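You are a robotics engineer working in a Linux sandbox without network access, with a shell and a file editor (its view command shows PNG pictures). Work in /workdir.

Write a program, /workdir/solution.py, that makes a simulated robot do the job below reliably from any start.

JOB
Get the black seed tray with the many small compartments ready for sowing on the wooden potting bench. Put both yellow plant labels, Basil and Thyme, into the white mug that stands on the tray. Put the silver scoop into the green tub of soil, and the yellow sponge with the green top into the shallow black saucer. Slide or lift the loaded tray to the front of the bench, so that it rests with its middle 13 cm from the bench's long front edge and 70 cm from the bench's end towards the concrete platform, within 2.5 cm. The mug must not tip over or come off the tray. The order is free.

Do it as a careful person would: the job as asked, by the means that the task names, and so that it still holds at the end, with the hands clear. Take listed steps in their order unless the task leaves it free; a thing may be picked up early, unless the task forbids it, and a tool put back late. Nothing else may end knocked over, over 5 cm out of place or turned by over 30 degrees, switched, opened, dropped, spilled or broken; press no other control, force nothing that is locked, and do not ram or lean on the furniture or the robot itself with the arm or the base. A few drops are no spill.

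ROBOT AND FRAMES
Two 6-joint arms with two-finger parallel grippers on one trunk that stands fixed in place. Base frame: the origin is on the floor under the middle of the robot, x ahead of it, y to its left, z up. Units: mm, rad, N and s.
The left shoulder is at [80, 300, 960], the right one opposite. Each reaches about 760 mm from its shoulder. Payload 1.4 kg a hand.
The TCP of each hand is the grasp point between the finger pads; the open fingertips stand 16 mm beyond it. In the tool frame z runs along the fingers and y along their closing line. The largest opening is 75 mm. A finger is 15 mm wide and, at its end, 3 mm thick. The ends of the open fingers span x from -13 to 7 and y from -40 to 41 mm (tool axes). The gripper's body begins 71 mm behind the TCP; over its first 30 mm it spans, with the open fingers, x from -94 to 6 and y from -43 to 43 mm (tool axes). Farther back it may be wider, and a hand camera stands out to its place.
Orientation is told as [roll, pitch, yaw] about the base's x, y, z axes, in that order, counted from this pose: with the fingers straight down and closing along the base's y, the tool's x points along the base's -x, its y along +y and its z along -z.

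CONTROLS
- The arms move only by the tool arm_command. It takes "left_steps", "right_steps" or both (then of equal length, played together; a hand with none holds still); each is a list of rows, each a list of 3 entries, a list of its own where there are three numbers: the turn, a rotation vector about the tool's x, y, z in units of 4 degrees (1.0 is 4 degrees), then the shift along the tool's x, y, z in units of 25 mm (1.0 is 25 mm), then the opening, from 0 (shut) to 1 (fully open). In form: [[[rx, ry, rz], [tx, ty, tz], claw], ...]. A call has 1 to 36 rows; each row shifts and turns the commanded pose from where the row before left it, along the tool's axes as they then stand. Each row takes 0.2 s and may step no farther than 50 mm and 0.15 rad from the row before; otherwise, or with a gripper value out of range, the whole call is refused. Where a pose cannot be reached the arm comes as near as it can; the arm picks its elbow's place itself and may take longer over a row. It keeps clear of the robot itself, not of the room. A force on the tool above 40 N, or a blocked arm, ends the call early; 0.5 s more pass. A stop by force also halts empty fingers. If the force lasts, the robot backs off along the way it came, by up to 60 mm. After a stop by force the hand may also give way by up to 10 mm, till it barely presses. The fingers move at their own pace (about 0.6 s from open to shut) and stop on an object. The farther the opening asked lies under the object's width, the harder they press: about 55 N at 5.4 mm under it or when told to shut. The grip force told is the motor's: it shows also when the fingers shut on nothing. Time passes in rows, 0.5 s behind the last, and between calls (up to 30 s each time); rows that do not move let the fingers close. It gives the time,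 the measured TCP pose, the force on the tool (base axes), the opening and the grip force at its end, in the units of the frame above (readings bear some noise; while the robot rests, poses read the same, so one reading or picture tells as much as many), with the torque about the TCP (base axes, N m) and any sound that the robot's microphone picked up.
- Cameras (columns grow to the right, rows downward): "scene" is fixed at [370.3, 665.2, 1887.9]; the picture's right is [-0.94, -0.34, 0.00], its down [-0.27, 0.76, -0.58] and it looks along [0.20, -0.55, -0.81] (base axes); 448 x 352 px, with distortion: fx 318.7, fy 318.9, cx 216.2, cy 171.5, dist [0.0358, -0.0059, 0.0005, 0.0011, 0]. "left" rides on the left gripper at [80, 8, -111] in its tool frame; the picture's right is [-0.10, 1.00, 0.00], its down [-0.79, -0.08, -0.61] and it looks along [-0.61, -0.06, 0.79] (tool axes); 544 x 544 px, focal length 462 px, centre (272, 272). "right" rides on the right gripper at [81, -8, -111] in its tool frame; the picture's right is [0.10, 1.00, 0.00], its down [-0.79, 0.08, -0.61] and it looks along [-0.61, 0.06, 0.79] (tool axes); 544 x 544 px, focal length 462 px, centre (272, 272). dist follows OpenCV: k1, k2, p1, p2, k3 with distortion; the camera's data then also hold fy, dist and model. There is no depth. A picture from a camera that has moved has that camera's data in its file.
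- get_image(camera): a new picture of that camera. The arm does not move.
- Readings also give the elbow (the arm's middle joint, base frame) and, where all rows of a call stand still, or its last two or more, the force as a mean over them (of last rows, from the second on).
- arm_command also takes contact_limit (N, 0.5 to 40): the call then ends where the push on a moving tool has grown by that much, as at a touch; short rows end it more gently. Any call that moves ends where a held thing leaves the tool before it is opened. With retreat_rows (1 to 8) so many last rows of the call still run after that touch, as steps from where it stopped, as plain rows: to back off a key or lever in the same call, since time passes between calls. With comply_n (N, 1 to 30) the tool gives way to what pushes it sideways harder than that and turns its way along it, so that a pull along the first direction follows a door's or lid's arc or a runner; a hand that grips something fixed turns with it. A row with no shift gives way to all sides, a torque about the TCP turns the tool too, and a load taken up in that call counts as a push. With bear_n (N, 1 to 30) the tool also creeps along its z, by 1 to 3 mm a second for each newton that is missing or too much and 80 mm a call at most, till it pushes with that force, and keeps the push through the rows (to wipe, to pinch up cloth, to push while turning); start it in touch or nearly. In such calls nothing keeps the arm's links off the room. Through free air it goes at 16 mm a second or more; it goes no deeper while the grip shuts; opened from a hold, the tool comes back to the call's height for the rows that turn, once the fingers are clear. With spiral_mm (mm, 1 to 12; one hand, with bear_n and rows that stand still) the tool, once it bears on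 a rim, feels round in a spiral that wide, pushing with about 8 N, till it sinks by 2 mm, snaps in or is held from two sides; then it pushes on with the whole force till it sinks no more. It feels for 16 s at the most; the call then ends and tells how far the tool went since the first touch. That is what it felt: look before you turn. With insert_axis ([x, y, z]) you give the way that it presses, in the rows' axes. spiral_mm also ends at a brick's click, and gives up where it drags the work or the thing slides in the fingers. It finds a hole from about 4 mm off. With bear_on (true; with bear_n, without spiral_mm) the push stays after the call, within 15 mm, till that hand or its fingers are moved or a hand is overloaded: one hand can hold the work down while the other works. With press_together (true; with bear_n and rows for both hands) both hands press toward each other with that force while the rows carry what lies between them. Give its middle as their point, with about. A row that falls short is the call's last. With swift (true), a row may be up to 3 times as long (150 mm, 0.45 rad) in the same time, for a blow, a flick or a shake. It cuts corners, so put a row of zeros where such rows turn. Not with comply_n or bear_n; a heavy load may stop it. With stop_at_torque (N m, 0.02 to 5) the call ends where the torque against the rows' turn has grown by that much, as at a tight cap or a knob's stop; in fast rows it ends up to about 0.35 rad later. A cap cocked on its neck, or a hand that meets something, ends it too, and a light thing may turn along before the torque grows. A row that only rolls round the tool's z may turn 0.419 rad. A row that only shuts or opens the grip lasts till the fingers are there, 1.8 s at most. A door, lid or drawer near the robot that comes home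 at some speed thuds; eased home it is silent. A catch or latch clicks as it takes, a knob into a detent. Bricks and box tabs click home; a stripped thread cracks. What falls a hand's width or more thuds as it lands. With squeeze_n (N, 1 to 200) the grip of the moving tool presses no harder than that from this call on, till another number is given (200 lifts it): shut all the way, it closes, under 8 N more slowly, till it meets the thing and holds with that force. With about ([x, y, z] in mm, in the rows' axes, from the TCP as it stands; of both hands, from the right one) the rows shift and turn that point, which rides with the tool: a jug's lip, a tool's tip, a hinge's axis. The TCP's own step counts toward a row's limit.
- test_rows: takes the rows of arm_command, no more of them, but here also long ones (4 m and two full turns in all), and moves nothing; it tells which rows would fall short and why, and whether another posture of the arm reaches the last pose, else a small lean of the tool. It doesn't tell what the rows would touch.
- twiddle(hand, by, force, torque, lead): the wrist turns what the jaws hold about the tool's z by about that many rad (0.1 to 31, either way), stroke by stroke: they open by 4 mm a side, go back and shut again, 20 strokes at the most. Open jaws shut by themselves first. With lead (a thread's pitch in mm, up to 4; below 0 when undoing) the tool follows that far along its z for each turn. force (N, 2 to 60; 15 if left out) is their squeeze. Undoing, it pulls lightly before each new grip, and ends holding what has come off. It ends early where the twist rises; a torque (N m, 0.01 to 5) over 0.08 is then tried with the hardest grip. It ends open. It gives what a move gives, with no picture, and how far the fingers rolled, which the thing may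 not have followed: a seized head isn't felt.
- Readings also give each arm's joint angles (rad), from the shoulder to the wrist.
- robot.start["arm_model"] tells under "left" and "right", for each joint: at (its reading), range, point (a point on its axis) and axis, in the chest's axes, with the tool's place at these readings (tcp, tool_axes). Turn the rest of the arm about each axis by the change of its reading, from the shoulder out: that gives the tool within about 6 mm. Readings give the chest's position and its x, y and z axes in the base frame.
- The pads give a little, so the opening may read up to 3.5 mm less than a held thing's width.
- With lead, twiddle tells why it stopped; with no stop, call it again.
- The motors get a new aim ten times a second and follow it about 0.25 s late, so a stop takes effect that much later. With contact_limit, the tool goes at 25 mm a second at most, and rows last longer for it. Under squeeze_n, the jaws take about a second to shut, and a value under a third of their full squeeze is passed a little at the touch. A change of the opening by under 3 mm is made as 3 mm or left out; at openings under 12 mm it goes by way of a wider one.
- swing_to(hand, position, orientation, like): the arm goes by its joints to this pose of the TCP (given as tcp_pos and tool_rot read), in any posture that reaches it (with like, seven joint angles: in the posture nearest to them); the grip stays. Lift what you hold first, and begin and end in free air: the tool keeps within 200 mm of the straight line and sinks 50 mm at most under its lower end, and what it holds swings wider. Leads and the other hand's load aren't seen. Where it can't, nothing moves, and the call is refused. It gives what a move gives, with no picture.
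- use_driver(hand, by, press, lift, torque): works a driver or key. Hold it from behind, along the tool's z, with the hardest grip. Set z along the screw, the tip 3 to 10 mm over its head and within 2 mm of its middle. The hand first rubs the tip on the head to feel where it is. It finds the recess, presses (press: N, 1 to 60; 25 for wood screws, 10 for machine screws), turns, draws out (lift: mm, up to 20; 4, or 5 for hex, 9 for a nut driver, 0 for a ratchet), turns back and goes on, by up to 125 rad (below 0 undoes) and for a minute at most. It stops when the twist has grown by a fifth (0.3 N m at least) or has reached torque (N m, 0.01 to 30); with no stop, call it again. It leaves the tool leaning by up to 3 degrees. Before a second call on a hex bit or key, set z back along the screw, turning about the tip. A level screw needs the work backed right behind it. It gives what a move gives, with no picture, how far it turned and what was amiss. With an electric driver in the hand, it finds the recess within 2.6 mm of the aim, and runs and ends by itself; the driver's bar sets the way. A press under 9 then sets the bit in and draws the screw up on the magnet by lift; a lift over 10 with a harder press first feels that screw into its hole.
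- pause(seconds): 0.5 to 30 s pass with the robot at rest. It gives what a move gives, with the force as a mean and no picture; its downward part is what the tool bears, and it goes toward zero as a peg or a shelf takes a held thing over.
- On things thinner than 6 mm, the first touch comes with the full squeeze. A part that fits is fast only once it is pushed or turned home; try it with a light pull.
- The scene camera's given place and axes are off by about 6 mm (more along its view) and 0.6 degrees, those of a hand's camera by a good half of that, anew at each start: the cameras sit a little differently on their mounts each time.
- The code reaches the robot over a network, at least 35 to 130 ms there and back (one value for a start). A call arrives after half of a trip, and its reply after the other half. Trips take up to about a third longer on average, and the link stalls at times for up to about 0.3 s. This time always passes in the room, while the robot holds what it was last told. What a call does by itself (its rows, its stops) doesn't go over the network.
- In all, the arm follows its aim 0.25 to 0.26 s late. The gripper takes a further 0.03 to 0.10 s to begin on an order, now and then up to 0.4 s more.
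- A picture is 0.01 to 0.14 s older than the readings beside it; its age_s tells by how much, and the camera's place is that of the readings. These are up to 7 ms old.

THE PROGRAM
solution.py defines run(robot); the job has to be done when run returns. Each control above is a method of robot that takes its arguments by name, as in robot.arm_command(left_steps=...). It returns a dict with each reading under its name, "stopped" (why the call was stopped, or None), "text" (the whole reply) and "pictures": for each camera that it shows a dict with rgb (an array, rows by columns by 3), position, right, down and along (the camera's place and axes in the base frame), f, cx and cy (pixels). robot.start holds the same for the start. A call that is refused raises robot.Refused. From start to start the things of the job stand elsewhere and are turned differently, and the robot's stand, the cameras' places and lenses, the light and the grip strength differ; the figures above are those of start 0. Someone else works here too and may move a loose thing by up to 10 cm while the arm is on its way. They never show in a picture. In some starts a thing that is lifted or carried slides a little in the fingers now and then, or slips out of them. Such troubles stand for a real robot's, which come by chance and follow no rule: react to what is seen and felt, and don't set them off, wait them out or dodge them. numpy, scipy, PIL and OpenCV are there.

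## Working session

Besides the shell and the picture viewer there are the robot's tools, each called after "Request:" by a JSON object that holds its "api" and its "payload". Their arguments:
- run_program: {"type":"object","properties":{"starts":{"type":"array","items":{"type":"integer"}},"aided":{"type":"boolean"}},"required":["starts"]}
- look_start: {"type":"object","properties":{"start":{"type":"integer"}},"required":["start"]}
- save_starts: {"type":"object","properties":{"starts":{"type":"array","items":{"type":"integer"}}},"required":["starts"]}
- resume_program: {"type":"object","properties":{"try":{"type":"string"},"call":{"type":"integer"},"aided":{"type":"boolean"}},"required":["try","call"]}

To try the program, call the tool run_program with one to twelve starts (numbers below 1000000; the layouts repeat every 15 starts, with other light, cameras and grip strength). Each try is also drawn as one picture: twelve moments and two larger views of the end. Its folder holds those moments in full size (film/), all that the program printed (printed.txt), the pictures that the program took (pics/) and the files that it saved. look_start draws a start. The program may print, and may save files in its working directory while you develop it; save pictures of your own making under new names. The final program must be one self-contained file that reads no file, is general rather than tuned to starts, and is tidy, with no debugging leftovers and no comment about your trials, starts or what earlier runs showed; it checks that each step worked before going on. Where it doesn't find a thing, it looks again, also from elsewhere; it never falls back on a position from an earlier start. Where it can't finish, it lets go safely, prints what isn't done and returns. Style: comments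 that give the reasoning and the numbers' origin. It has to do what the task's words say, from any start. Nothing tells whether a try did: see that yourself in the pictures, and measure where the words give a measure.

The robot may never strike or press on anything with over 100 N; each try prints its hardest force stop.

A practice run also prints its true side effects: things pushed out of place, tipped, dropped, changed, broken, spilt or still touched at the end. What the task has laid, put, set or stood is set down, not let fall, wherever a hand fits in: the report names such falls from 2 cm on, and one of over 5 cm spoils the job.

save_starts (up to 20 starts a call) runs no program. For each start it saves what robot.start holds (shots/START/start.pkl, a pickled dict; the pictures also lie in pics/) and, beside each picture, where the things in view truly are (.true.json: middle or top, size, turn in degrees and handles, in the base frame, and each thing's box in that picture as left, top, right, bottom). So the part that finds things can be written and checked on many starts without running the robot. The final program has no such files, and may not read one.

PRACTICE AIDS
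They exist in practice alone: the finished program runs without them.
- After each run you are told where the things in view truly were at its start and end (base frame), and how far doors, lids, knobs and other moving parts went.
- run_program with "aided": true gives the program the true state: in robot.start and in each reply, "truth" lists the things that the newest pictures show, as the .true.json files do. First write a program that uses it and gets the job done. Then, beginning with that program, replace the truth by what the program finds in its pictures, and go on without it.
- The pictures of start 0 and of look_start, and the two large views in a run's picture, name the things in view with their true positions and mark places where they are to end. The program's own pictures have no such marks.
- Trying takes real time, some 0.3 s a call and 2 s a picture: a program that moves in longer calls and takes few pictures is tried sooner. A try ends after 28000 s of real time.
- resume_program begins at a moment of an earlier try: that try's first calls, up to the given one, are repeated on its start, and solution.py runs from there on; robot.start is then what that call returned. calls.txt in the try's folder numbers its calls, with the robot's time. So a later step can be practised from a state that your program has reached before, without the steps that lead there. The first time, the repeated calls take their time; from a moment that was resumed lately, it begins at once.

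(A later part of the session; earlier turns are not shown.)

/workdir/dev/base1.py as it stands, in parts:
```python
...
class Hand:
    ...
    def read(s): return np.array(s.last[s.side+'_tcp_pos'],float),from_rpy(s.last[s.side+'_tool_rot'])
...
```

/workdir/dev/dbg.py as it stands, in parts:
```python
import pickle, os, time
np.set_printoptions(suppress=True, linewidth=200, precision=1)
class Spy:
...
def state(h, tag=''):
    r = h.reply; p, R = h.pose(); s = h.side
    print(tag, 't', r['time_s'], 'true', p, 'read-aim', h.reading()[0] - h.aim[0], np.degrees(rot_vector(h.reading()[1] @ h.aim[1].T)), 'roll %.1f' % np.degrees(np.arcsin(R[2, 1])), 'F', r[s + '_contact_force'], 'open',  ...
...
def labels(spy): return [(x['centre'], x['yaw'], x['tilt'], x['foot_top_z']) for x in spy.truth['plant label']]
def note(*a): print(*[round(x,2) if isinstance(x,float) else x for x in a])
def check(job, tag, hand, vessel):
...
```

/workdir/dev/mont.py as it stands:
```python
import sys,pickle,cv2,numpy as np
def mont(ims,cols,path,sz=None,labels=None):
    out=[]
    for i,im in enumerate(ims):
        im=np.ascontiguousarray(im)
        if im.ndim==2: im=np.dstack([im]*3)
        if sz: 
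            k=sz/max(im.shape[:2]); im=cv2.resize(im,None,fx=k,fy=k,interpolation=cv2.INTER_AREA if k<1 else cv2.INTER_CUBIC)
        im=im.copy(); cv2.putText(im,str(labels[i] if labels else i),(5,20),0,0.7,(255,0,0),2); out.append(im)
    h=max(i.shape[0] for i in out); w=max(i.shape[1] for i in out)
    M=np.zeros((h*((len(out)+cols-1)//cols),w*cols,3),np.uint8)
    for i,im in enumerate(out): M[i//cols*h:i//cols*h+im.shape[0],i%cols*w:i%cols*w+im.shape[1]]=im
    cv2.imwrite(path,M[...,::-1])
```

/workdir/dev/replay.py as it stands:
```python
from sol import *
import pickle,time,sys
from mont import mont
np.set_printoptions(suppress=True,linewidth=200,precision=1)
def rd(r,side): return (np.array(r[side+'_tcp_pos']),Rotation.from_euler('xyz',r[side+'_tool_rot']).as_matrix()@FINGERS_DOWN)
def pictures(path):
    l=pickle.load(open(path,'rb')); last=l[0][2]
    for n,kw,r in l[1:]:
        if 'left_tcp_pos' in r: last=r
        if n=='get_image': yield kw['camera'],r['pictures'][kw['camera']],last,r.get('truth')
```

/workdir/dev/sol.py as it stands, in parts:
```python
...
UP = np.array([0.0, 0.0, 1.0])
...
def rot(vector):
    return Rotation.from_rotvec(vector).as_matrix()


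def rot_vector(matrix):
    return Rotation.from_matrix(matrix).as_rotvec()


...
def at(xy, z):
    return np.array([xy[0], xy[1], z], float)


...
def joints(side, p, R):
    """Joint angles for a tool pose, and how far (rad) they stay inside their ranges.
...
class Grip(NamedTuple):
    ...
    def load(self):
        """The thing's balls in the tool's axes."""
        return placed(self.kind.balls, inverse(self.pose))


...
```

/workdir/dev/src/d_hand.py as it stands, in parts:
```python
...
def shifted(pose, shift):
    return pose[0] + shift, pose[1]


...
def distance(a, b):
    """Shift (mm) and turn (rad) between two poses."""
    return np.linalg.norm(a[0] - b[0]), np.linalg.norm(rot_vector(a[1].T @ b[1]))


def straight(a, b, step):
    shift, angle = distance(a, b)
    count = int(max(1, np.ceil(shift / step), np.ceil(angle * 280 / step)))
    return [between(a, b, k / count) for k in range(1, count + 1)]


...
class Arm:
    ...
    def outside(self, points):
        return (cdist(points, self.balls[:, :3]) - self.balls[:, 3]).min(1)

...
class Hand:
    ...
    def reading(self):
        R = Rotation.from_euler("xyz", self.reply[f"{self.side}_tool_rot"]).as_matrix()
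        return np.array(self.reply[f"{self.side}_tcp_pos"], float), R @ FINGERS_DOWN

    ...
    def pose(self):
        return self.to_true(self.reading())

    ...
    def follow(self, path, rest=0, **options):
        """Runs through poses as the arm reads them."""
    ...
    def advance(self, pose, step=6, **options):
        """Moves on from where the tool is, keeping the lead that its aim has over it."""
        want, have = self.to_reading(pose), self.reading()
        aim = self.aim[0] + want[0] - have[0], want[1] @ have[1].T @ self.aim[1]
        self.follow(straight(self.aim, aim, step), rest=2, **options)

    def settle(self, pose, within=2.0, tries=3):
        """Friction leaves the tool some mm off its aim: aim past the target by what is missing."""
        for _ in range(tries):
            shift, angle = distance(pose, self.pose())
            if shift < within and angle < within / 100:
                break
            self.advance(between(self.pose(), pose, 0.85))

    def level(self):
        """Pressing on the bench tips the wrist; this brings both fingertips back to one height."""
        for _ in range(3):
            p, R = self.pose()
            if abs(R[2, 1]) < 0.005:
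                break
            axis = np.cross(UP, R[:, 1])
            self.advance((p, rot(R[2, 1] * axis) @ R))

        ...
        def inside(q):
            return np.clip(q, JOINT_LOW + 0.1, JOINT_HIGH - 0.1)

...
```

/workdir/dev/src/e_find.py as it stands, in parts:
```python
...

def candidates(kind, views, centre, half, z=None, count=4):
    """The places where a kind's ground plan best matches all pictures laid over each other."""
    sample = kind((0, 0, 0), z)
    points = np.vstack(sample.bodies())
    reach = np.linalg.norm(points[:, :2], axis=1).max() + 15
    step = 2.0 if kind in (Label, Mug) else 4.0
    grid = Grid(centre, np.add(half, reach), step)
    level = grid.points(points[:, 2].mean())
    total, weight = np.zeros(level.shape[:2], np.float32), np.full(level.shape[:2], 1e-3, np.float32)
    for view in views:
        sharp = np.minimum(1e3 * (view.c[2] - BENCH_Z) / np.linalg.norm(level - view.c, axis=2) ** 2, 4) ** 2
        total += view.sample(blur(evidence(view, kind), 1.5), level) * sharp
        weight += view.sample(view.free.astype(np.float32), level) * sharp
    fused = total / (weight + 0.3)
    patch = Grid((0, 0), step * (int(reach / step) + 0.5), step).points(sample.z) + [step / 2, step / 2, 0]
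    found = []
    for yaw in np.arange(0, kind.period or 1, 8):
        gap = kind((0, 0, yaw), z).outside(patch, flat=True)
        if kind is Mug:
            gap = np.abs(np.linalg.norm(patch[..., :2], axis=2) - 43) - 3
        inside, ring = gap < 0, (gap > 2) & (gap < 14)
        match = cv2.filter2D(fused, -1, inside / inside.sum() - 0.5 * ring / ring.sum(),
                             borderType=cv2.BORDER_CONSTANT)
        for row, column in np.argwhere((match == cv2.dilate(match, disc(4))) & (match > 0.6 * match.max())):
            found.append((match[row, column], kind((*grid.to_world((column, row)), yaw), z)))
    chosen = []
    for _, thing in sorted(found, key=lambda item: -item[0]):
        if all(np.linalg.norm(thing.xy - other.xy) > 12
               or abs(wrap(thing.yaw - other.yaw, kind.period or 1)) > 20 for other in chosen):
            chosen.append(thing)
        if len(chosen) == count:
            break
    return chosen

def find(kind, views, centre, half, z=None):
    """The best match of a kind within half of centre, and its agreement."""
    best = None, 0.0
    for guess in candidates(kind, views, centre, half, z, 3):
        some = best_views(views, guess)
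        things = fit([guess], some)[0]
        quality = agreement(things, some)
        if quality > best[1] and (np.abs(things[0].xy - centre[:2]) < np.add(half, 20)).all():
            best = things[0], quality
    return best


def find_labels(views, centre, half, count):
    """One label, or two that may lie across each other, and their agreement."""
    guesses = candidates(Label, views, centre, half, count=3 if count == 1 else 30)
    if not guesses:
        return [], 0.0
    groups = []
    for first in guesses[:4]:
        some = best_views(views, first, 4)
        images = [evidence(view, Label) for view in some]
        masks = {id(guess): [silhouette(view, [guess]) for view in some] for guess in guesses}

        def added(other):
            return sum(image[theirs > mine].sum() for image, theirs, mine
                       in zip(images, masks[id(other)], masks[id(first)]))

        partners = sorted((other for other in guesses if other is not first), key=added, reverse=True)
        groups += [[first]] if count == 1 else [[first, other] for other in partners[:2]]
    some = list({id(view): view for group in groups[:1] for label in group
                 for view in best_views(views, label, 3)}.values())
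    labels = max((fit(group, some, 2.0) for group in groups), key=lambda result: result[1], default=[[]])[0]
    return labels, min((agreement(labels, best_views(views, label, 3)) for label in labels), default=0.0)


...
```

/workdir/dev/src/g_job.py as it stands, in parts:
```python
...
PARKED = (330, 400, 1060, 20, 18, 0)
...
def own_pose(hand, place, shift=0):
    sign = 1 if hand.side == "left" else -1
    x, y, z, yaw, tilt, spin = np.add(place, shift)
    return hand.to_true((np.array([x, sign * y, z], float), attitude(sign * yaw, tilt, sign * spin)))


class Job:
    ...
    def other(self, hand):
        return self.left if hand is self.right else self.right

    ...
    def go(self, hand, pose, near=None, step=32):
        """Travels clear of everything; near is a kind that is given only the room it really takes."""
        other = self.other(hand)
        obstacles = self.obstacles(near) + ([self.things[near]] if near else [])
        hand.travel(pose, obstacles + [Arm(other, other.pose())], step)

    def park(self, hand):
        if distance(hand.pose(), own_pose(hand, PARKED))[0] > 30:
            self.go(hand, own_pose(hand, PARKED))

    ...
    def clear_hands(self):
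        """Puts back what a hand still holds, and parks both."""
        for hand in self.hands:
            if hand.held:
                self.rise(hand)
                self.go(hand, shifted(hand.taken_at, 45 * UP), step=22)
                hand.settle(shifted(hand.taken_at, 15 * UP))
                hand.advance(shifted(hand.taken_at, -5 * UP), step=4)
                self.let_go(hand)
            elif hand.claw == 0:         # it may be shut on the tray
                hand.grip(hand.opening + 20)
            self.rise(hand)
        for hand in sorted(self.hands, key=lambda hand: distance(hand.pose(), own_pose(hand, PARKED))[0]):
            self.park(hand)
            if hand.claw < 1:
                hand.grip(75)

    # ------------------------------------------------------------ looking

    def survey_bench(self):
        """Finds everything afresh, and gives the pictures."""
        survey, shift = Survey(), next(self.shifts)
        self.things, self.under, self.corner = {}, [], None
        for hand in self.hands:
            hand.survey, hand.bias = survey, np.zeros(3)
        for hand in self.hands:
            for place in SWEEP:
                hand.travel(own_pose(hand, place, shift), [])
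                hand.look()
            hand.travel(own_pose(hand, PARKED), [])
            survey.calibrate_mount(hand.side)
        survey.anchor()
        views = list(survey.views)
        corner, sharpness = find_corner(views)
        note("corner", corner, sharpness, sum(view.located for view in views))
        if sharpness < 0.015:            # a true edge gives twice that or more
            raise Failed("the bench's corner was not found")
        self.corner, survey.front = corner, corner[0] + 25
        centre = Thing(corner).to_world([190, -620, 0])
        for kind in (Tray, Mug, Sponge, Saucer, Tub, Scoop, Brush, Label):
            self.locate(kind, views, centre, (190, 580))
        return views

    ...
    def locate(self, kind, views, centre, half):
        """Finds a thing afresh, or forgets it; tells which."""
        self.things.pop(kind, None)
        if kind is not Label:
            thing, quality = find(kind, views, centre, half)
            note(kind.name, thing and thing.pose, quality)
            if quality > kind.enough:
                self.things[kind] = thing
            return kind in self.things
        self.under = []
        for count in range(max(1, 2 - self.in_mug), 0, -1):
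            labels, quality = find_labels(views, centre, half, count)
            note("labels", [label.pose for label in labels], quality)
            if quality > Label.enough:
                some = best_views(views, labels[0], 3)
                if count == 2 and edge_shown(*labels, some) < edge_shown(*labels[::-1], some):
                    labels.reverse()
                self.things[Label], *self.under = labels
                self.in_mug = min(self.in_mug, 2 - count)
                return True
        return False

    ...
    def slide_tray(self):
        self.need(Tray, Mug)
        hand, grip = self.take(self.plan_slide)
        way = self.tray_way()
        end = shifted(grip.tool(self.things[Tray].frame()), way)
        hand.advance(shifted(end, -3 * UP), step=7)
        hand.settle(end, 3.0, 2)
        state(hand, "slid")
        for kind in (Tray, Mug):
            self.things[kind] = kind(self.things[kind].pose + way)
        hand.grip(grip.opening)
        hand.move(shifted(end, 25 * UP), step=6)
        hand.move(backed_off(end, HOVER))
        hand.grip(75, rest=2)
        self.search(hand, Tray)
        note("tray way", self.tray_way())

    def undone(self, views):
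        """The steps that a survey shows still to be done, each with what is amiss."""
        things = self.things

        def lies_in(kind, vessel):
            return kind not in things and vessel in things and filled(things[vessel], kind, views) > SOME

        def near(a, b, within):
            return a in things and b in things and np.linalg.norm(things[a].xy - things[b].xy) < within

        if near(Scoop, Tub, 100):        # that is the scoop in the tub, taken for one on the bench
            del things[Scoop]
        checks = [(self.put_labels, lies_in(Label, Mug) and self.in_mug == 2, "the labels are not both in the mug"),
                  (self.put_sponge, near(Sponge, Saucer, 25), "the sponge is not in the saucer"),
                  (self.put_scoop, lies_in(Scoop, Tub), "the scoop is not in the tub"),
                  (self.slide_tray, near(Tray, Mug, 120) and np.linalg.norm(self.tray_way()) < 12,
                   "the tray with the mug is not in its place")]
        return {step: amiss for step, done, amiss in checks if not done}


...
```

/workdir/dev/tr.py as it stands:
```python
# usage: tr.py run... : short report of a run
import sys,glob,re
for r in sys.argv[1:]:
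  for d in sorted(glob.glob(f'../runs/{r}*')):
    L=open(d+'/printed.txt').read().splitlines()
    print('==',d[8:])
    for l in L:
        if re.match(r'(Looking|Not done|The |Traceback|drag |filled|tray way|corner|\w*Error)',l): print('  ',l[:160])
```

```bash
cd /workdir/dev; grep -B8 -A3 "out of reach\." ../runs/014_start32/printed.txt | cut -c1-260; grep -B6 -A1 "out of reach\." ../runs/014_start34/printed.txt | cut -c1-260;  grep -h "^saucer" ../runs/014*/printed.txt | tr '\n' ';'; python3 - <<'EOF'
import pickle
for s in (32,34):
    L=pickle.load(open(f'../runs/014_start{s}/log.pkl','rb'))
    for i,(n,kw,r) in enumerate(L):
        if any('out of reach' in k for k in r):
            print(i,n,len(kw.get('left_steps',[])),{k:v for k,v in r.items() if 'reach' in k}); print(r['text'][:900]); print(L[i-1][0],L[i-1][2].get('left_joint angles'))
EOF
```

```text
  released truth [(array([-12.,  33.,  73.]), 24, [886.0, 1019.0])] believed None
plan left tray [ -21.  -105.    49.5] [-40.   0. 180.]
confirm tray [-1.2 -2.1 -1.1] 0.83 0.85 True
touch t 452.7 true [658.3 185.8 922.1] read-aim [ 2.6 -2.4 -2.3] [-0.3 -0.2 -0.1] roll -0.0 F [8.1, -2.9, 1.3] open 32.5 0.3 None []
down t 455.5 true [653.8 187.1 924.4] read-aim [  0.6  -1.8 -11.9] [ 0.   0.8 -0.4] roll 0.2 F [1.1, 0.1, -2.0] open 32.5 0.0 None []
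confirm tray [3.2 2.  4. ] 0.54 0.21 True
shut t 459.6 true [654.7 182.7 931.9] read-aim [ 0.9 -4.1 -3.8] [-1.  -0.1  0.1] roll -0.9 F [7.3, -1.6, 2.0] open 10.4 12.3 None []
slid t 468.4 true [595.4  26.3 929.6] read-aim [ 8.6  2.4 12.5] [-2.3 -2.4  1.1] roll -0.3 F [1.8, 0.3, 2.2] open 10.9 14.2 None []
Looking again, as the left arm was stopped: out of reach.
corner [446.6 619.9   0.5] 0.032967042 21
tray [584.5 -75.4   8.4] 0.85
mug [ 568.6 -120.5    0. ] 0.47
confirm tray [ 0.1 -0.9  0.6] 0.67 0.52 True
touch t 422.3 true [604.9 186.8 932.8] read-aim [ 1.3 -2.6  8.5] [-0.3 -0.6  0.1] roll -0.0 F [-0.3, -0.1, 2.1] open 31.6 0.2 None []
down t 423.6 true [603.4 187.5 927.5] read-aim [ 0.9 -2.3  6. ] [-0.2 -0.4  0.1] roll 0.1 F [0.9, -1.1, 1.9] open 31.6 0.0 None []
confirm tray [-0.1  1.3  0. ] 0.24 0.32 True
shut t 427.5 true [605.  185.4 925.8] read-aim [ 2.4 -2.6  3.9] [-0.7 -0.6  0.1] roll -0.5 F [0.2, -1.6, 0.6] open 11.3 17.6 None []
slid t 435.7 true [588.2  31.6 933.2] read-aim [11.3 -1.9 19.3] [-3.4 -3.   0.8] roll -0.8 F [-6.1, 5.6, 0.4] open 10.5 13.4 None []
Looking again, as the left arm was stopped: out of reach.
corner [439.8 625.8   0.8] 0.034865953 21
saucer [ 649.5 -398.8    0. ] 0.93;saucer [ 651.  -399.5    0. ] 0.64;saucer [ 713.  -420.7    0. ] 0.91;saucer [550.  -59.7   0. ] 0.2;saucer [ 713.2 -420.5    0. ] 0.58;saucer [ 630.  -347.7    0. ] 0.95;saucer [ 632.  -346.6    0. ] 0.62;saucer [ 624.5 -351.3    0. ] 0.95;saucer [ 624.2 -351.5    0. ] 0.64;saucer [ 628.5 -341.9    0. ] 0.96;saucer [ 630.7 -340.9    0. ] 0.64;210 arm_command 5 {'left hand out of reach, approached as far as the arm can': "row 1 (row 1: the arm can't take that pose from this posture; short by 0.0 mm and 0.07 rad)"}
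time_s: 469.9
left_tcp_pos: [594.9, 21.8, 932.3]
left_tool_rot: [-0.017, -0.738, 0.124]
left_contact_force: [4.0, -2.3, 0.7]
left_mean force: [3.93, -2.14, 0.49]
left_wrist_torque: [-0.04, -0.01, 0.05]
left_opening: 31.7
left_grip_force: 0.0
left_joint angles: [0.56, 1.042, 0.0, 0.564, 0.915, 1.995, 0.539]
left_elbow: [270.2, 167.9, 1092.9]
left hand out of reach, approached as far as the arm can: row 1 (row 1: the arm can't take that pose from this posture; short by 0.0 mm and 0.07 rad)
right_tcp_pos: [330.8, -401.0, 1062.1]
right_tool_rot: [-0.002, -0.319, -0.342]
right_contact_force: [-0.5, 0.9, 0.8]
right_mean force: [-0.2, 0.2, 0.83]
right_wrist_torque: [0.0, 0.03, 0.02]
right_opening: 74.9
right_grip_force: 0.0
right_joint angles: [-0.358, -0.016, 0.0, 1.503, 1.333, 1.567, -0.014]
right_elbow: [74.9, -305.9, 1224.0]
left joints allow a turn about the tool's z of: [0.175, -1.396]
ch
arm_command [0.56, 1.045, 0.0, 0.539, 0.937, 1.997, 0.536]
201 arm_command 5 {'left hand out of reach, approached as far as the arm can': "row 1 (row 1: the arm can't take that pose from this posture; short by 0.0 mm and 0.105 rad)"}
time_s: 437.7
left_tcp_pos: [592.9, 16.9, 946.7]
left_tool_rot: [-0.143, -0.759, 0.285]
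left_contact_force: [-4.6, 3.6, -1.8]
left_mean force: [-6.58, 4.8, -2.48]
left_wrist_torque: [-0.01, -0.03, 0.01]
left_opening: 32.4
left_grip_force: 0.0
left_joint angles: [0.564, 0.96, 0.0, 0.679, 0.843, 1.998, 0.641]
left_elbow: [260.0, 174.1, 1111.0]
left hand out of reach, approached as far as the arm can: row 1 (row 1: the arm can't take that pose from this posture; short by 0.0 mm and 0.105 rad)
right_tcp_pos: [330.3, -399.4, 1059.4]
right_tool_rot: [0.003, -0.321, -0.345]
right_contact_force: [-0.8, 0.6, 0.6]
right_mean force: [-0.68, 0.43, 0.06]
right_wrist_torque: [0.01, 0.0, 0.03]
right_opening: 74.9
right_grip_force: 0.1
right_joint angles: [-0.354, -0.023, 0.0, 1.522, 1.321, 1.564, -0.009]
right_elbow: [72.8, -305.1, 1223.8]
left joints allow a turn about the tool's z of: [0.698, -1.396]
arm_command [0.565, 0.962, 0.0, 0.681, 0.853, 2.007, 0.627]
```

```bash
cd /workdir/dev; cat > aimchk.py <<'EOF'
from replay import *
def integrate(L,side,i0,pose,n):
    p,R=pose
    for name,kw,r in L[i0:i0+n]:
        for row in kw.get(side+'_steps',[]):
            p=p+R@np.array(row[1])*25; R=R@rot(np.radians(np.array(row[0])*4))
        if side+'_steps' in kw:
            q=rd(r,side); yield (p,R),q
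if __name__=='__main__':
  for s,i in ((32,210),(34,201)):
    L=pickle.load(open(f'../runs/014_start{s}/log.pkl','rb'))
    a=list(integrate(L,'left',1,rd(L[0][2],'left'),i))[-1][0]
    print(s,'aim joints',joints('left',*a), np.round(joints('left',*a)[0],3).tolist())
    for nm,p0 in (('kept',a),('measured',rd(L[i][2],'left'))):
        print(nm,[(q[0]-m[0],np.degrees(rot_vector(q[1]@m[1].T))) for m,q in list(integrate(L,'left',i+1,p0,40))[:5]])
EOF
python3 aimchk.py | sed 's/array//g'
```

```text
32 aim joints (([-0.6,  1.1,  0.5,  1. , -0.4, -0.5]), 0.04802147457832262) [-0.574, 1.085, 0.494, 0.995, -0.431, -0.523]
kept [(([ -1.7,   3.8, -12.5]), ([-1.8, -1.5,  1.1])), (([-10.9,   1.3, -26.9]), ([-1.7, -2.5,  1.4])), (([-11.4,   1.4, -27.7]), ([-2. , -2.5,  1.5])), (([-19.4,   2. , -28.9]), ([-1.9, -2.2,  1.1])), (([-13.9,   5. , -22.8]), ([-2.5, -1.8,  1. ]))]
measured [(([ -9.1,  -0.7, -20.5]), ([ 0.8,  1.1, -0.2])), (([-6.3, -1.5, -7.5]), ([0.9, 0.1, 0.1])), (([-6.8, -1.4, -8.3]), ([0.6, 0.1, 0.2])), (([-10.4,  -3.5,  -6.3]), ([ 0.7,  0.4, -0.2])), (([-8.7, -1.4, -9.6]), ([ 0.1,  0.8, -0.3]))]
34 aim joints (([-0.6,  1. ,  0.7,  0.9, -0.5, -0.6]), 0.14763002881575638) [-0.579, 0.985, 0.688, 0.892, -0.453, -0.612]
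kept [(([ 0.1,  4.3, -6. ]), ([-4.3, -3.1,  1.4])), (([-12.8,   6.7, -44.4]), ([-4.1, -3.6,  1.4])), (([-14. ,   5.7, -45.1]), ([-4.3, -3.5,  1.1])), (([-20.3,   9. , -50.2]), ([-4.2, -3.3,  1.2])), (([-14.8,  11.3, -37.1]), ([-4.9, -3.2,  0.9]))]
measured [(([-10.2,   3.6, -27.3]), ([ 0.3,  0.5, -0.1])), (([ -8.5,   5.4, -20.1]), ([ 0.6, -0. ,  0. ])), (([ -9.7,   4.4, -20.8]), ([ 0.4,  0. , -0.3])), (([-10.6,   3.2, -19.5]), ([ 0.5,  0.3, -0.2])), (([ -9.6,   5. , -22.4]), ([-0.3,  0.4, -0.6]))]
```

```bash
cd /workdir/dev; cat > aim2.py <<'EOF'
from aimchk import *
import glob
for d in sys.argv[1:]:
  for f in sorted(glob.glob(f'../runs/{d}*/log.pkl')):
    L=pickle.load(open(f,'rb')); print(f)
    for side in ('left','right'):
        calls=[(i,kw,r) for i,(n,kw,r) in enumerate(L) if side+'_steps' in kw]
        res=list(integrate(L,side,1,rd(L[0][2],side),9999)); last=1
        for k,((i,kw,r),(m,q)) in enumerate(zip(calls,res)):
            c=kw[side+'_steps'][-1][2]
            if c>0 and last==0:
                f=lambda j:'%s%s'%((res[j][1][0]-res[j][0][0]).round(),np.degrees(rot_vector(res[j][1][1]@res[j][0][1].T)).round(1))
                print(' ',side,i,f(k-1),'->',f(k),'->',f(min(k+4,len(res)-1)),[x for x in r if 'reach' in x])
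            last=c
EOF
python3 aim2.py 014 013_start20 | sed 's/\. / /g; s/  */ /g'
```

```text
../runs/014_start30/log.pkl
 left 164 [ -3 0 -12.][0 2.3 0 ] -> [-1 1 -9.][0.2 1.6 0 ] -> [3 1 2.][ 0.1 -0.1 0.2] []
 left 184 [10 -3 20.][-3.6 -3.1 0.7] -> [ 7 -2 16.][-2.1 -2.2 0.6] -> [ 2 1 -3.][ 0.8 0.3 -0.2] []
 right 76 [-0 -2 9.][ 0.4 -0.6 -0.1] -> [-0 -2 8.][ 0.4 -0.5 -0 ] -> [0 0 1.][ 0.1 -0.2 0 ] []
 right 101 [-1 -0 7.][ 0.2 -0.5 0.1] -> [-1 0 7.][ 0.2 -0.5 0.1] -> [-2 1 -1.][0 0.1 0.1] []
 right 134 [ 0 -0 7.][-0 -0.5 -0.2] -> [0 0 7.][ 0.2 -0.5 0.1] -> [ 1 -1 -1.][-0.1 0 0.3] []
../runs/014_start31/log.pkl
 left 167 [-3 -1 1.][-0.1 1.2 0.2] -> [-1 -1 2.][ 0.1 0.4 -0 ] -> [ 5 0 -1.][0.2 0.1 0.2] []
 left 187 [ 7 -3 13.][-2.3 -2 0.3] -> [ 4 -3 10.][-1.5 -1.4 0.2] -> [ 4 -4 -4.][0.1 0.4 0.4] []
 right 81 [-0 1 9.][ 0.3 -0.6 0.1] -> [-0 1 8.][ 0.3 -0.6 0.1] -> [-1 -1 1.][-0.1 0.1 0.1] []
 right 106 [-1 0 7.][ 0.3 -0.4 0.1] -> [-1 0 7.][ 0.3 -0.4 0.1] -> [ 1 -1 -6.][0.1 0.3 0 ] []
 right 136 [1 2 9.][-0.2 -0.9 -0 ] -> [0 2 5.][-0 -0.6 0.1] -> [ 3 -0 -3.][0 0 0.] []
../runs/014_start32/log.pkl
 left 189 [ -2 1 -17.][-0.3 2.8 -0.3] -> [ 0 1 -14.][-0.1 1.9 -0.1] -> [ 3 2 -2.][ 0.4 -0.1 0 ] []
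 left 210 [ 9 2 13.][-2.3 -2.4 1.1] -> [10 2 9.][-2.6 -2.6 1.3] -> [-19 2 -29.][-1.9 -2.2 1.1] ['left hand out of reach, approached as far as the arm can']
 right 99 [-0 -1 8.][ 0.2 -0.2 -0.1] -> [-1 -1 8.][ 0.2 -0.2 -0.1] -> [-2 0 2.][-0.1 -0.1 0.2] []
 right 127 [-0 -1 8.][ 0 -0.6 -0 ] -> [-0 -1 9.][ 0.1 -0.7 -0 ] -> [ 2 -1 -4.][ 0 0.9 -0.3] []
 right 158 [ 1 -2 6.][-0.2 -0.2 0.1] -> [ 1 -3 5.][-0.1 -0.1 -0 ] -> [ 6 -3 -0.][-0.1 -0.2 0.3] []
../runs/014_start33/log.pkl
 left 224 [ -2 2 -16.][-0.4 2.6 -0.1] -> [ -2 2 -16.][-0.4 2.5 -0.1] -> [ 3 2 -1.][ 0 -0.1 -0 ] []
 left 243 [3 2 8.][-1.6 -0.8 0.4] -> [4 2 9.][-1.9 -0.9 0.9] -> [ 5 1 -6.][0.4 0.2 0.2] []
 right 75 [-1 1 7.][ 0.3 -0.6 0.4] -> [-1 1 7.][ 0.2 -0.7 -0 ] -> [-3 -1 -1.][-0.2 -0.2 -0 ] []
 right 102 [-2 1 7.][ 0.2 -0.4 0 ] -> [-1 1 7.][ 0.4 -0.5 0 ] -> [ 0 2 -2.][-0.2 0.3 0.1] []
 right 118 [ 0 -1 -11.][-0.8 0.8 -0 ] -> [-1 -1 -7.][-0.7 0.9 -0.2] -> [ 1 1 -4.][-0.5 0.6 0.2] []
 right 193 [-1 2 -6.][-0.3 0.9 -0.1] -> [-2 2 -6.][-0.3 1 -0 ] -> [5 1 1.][-0.5 0.4 -0.1] []
../runs/014_start34/log.pkl
 left 181 [ -1 -1 -12.][-0.4 1.8 -0.3] -> [ -0 -1 -11.][-0.4 1.6 -0.3] -> [ 4 2 -1.][ 0 -0.1 0.1] []
 left 201 [11 -2 19.][-3.4 -3 0.8] -> [14 -3 22.][-4.6 -3.6 1.4] -> [-20 9 -50.][-4.2 -3.3 1.2] ['left hand out of reach, approached as far as the arm can']
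 right 76 [ 0 -1 7.][ 0.6 -0.4 0.2] -> [ 0 -1 7.][ 0.3 -0.5 0.4] -> [-1 1 2.][ 0.5 -0.6 0.6] []
 right 103 [ 1 -1 7.][ 0.4 -0.5 0.2] -> [ 1 -1 7.][ 0.4 -0.4 0.3] -> [ 3 -2 -6.][ 0.2 0.8 -0.1] []
 right 120 [ -0 0 -10.][ 0.2 0.9 -0 ] -> [-0 0 -8.][ 0.1 0.7 -0.1] -> [ 3 0 -2.][0 0.1 0.3] []
 right 151 [4 0 9.][ 0.2 -0.9 0.2] -> [2 1 6.][ 0.2 -0.8 0.2] -> [ 3 -0 -2.][ 0.3 -0.3 0.1] []
../runs/013_start20/log.pkl
 left 171 [ -3 -1 -10.][-0.2 2.1 -0.2] -> [ -2 -1 -10.][-0.2 1.9 -0 ] -> [-1 -0 4.][-0.3 -0.2 -0.3] []
 left 228 [ 5 -5 15.][-3.4 -2.2 0.9] -> [ 2 -2 8.][-1.9 -0.9 0.2] -> [ 1 -1 -6.][0.4 0.5 0.3] []
 right 81 [ 2 -2 12.][ 0.3 -0.8 0.1] -> [ 1 -2 11.][ 0.2 -0.7 0.1] -> [ 1 -1 2.][ 0.2 -0 -0.1] []
 right 110 [ 2 -2 9.][ 0.5 -0.1 0.2] -> [ 2 -2 9.][ 0.3 -0.2 0.2] -> [-1 -1 4.][ 0.1 -0.1 -0.5] []
 right 141 [ 1 -2 -3.][-0.1 0.5 -0.1] -> [ 1 -2 -4.][-0.1 0.5 -0.1] -> [ 0 -2 7.][ 0.5 0.1 -0.2] []
```

```bash
cd /workdir/dev
python3 - <<'EOF'
def sub(f,a,b,cnt=1):
    s=open(f).read(); assert a in s,(f,a); open(f,'w').write(s.replace(a,b,cnt))
e='src/e_find.py'
sub(e,'''def candidates(kind, views, centre, half, z=None, count=4):
    """The places where a kind's ground plan best matches all pictures laid over each other."""
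    sample = kind((0, 0, 0), z)''','''def candidates(kind, views, centre, half, taken, count):
    """The places where a kind's ground plan best matches all pictures laid over each other,
    leaving out those that other things have taken."""
    sample = kind((0, 0, 0))''')
sub(e,'''    found = []
    for yaw in np.arange(0, kind.period or 1, 8):
        gap = kind((0, 0, yaw), z).outside(patch, flat=True)''','''    found, vacant = [], np.prod([thing.outside(level, flat=True) > 0 for thing in taken], 0)
    for yaw in np.arange(0, kind.period or 1, 8):
        gap = kind((0, 0, yaw)).outside(patch, flat=True)''')
sub(e,'''        match = cv2.filter2D(fused, -1, inside / inside.sum() - 0.5 * ring / ring.sum(),
                             borderType=cv2.BORDER_CONSTANT)''','''        match = vacant * cv2.filter2D(fused, -1, inside / inside.sum() - 0.5 * ring / ring.sum(),
                                      borderType=cv2.BORDER_CONSTANT)''')
sub(e,'(column, row)), yaw), z)))','(column, row)), yaw))))')
sub(e,'def find(kind, views, centre, half, z=None):','def find(kind, views, centre, half, taken):')
sub(e,'candidates(kind, views, centre, half, z, 3)','candidates(kind, views, centre, half, taken, 3)')
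sub(e,'def find_labels(views, centre, half, count):','def find_labels(views, centre, half, taken, count):')
sub(e,'candidates(Label, views, centre, half, count=3 if count == 1 else 30)','candidates(Label, views, centre, half, taken, 3 if count == 1 else 30)')
g='src/g_job.py'
sub(g,'(Tray, Mug, Sponge, Saucer, Tub, Scoop, Brush, Label)','(Tray, Mug, Tub, Sponge, Saucer, Scoop, Brush, Label)')
sub(g,'''        self.things.pop(kind, None)
        if kind is not Label:
            thing, quality = find(kind, views, centre, half)''','''        self.things.pop(kind, None)
        taken = [self.things[other] for other in (Tray, Tub) if other in self.things and kind is not Mug]
        if kind is not Label:
            thing, quality = find(kind, views, centre, half, taken)''')
sub(g,'find_labels(views, centre, half, count)','find_labels(views, centre, half, taken, count)')
sub(g,'''        if near(Scoop, Tub, 100):        # that is the scoop in the tub, taken for one on the bench
            del things[Scoop]
''','')
sub(g,'''        hand.advance(shifted(end, -3 * UP), step=7)
        hand.settle(end, 3.0, 2)
        state(hand, "slid")
''','''        for _ in range(3):               # the tool trails by the tray's friction
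            missing = at(end[0] - hand.pose()[0], 0)
            if np.linalg.norm(missing) > 3:
                hand.advance(shifted(hand.pose(), missing), step=7)
        state(hand, "slid")
        hand.relax()
        state(hand, "relaxed")
''')
sub(g,'''            self.park(hand)
            if hand.claw < 1:
''','''            self.park(hand)
            if hand.astray():
                hand.aim = hand.reading()
                self.park(hand)
            if hand.claw < 1:
''')
sub(g,'''        if distance(hand.pose(), own_pose(hand, PARKED))[0] > 30:
''','''        if distance(hand.pose(), own_pose(hand, PARKED))[0] > 20:
''')
d='src/d_hand.py'
sub(d,'''    def level(self):''','''    def relax(self):
        """Takes the lead out of the aim, so that the arm does not spring when it lets go."""
        self.follow(straight(self.aim, self.reading(), 8), rest=1)

    def astray(self):
        """After a stop, what the arm was last told is only guessed. An empty hand near the
        shoulder rests within 10 mm and a degree of its aim, unless that guess was wrong."""
        shift, angle = distance(self.aim, self.reading())
        return shift > 13 or angle > 0.03

    def level(self):''')
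s=open('dbg.py').read()
s=s.replace("import pickle, os, time\n","import pickle, os, time, builtins\nDBG = open('debug.txt', 'w', buffering=1)\ndef dprint(*a): builtins.print(*a, file=DBG)\n")
s=s.replace("    print(","    dprint(").replace("*a): print(*[","*a): dprint(*[").replace("    dprint(' ' * 3000 + '.')\n","")
s+='''
def print(*a): builtins.print(*a); dprint(*a)
'''
open('dbg.py','w').write(s)
EOF
sed -i 's/printed.txt/debug.txt/' tr.py; sed -i 's/drag |filled|tray way|corner|/drag |/' tr.py
python3 build.py dbg.py; cat dbg.py | grep -n print | cut -c1-80; rm -rf ../runs/00[2-6]*
```

```text
3:def dprint(*a): builtins.print(*a, file=DBG)
4:np.set_printoptions(suppress=True, linewidth=200, precision=1)
23:    dprint(tag, 't', r['time_s'], 'true', p, 'read-aim', h.reading()[0] - h.a
26:    if sl < 0: print('UNREACHABLE', p, sl); return False
33:def note(*a): dprint(*[round(x,2) if isinstance(x,float) else x for x in a])
39:    dprint(' ', tag, 'truth', [(np.array(x['centre']) - m, x.get('tilt'), x.g
55:def print(*a): builtins.print(*a); dprint(*a)
```

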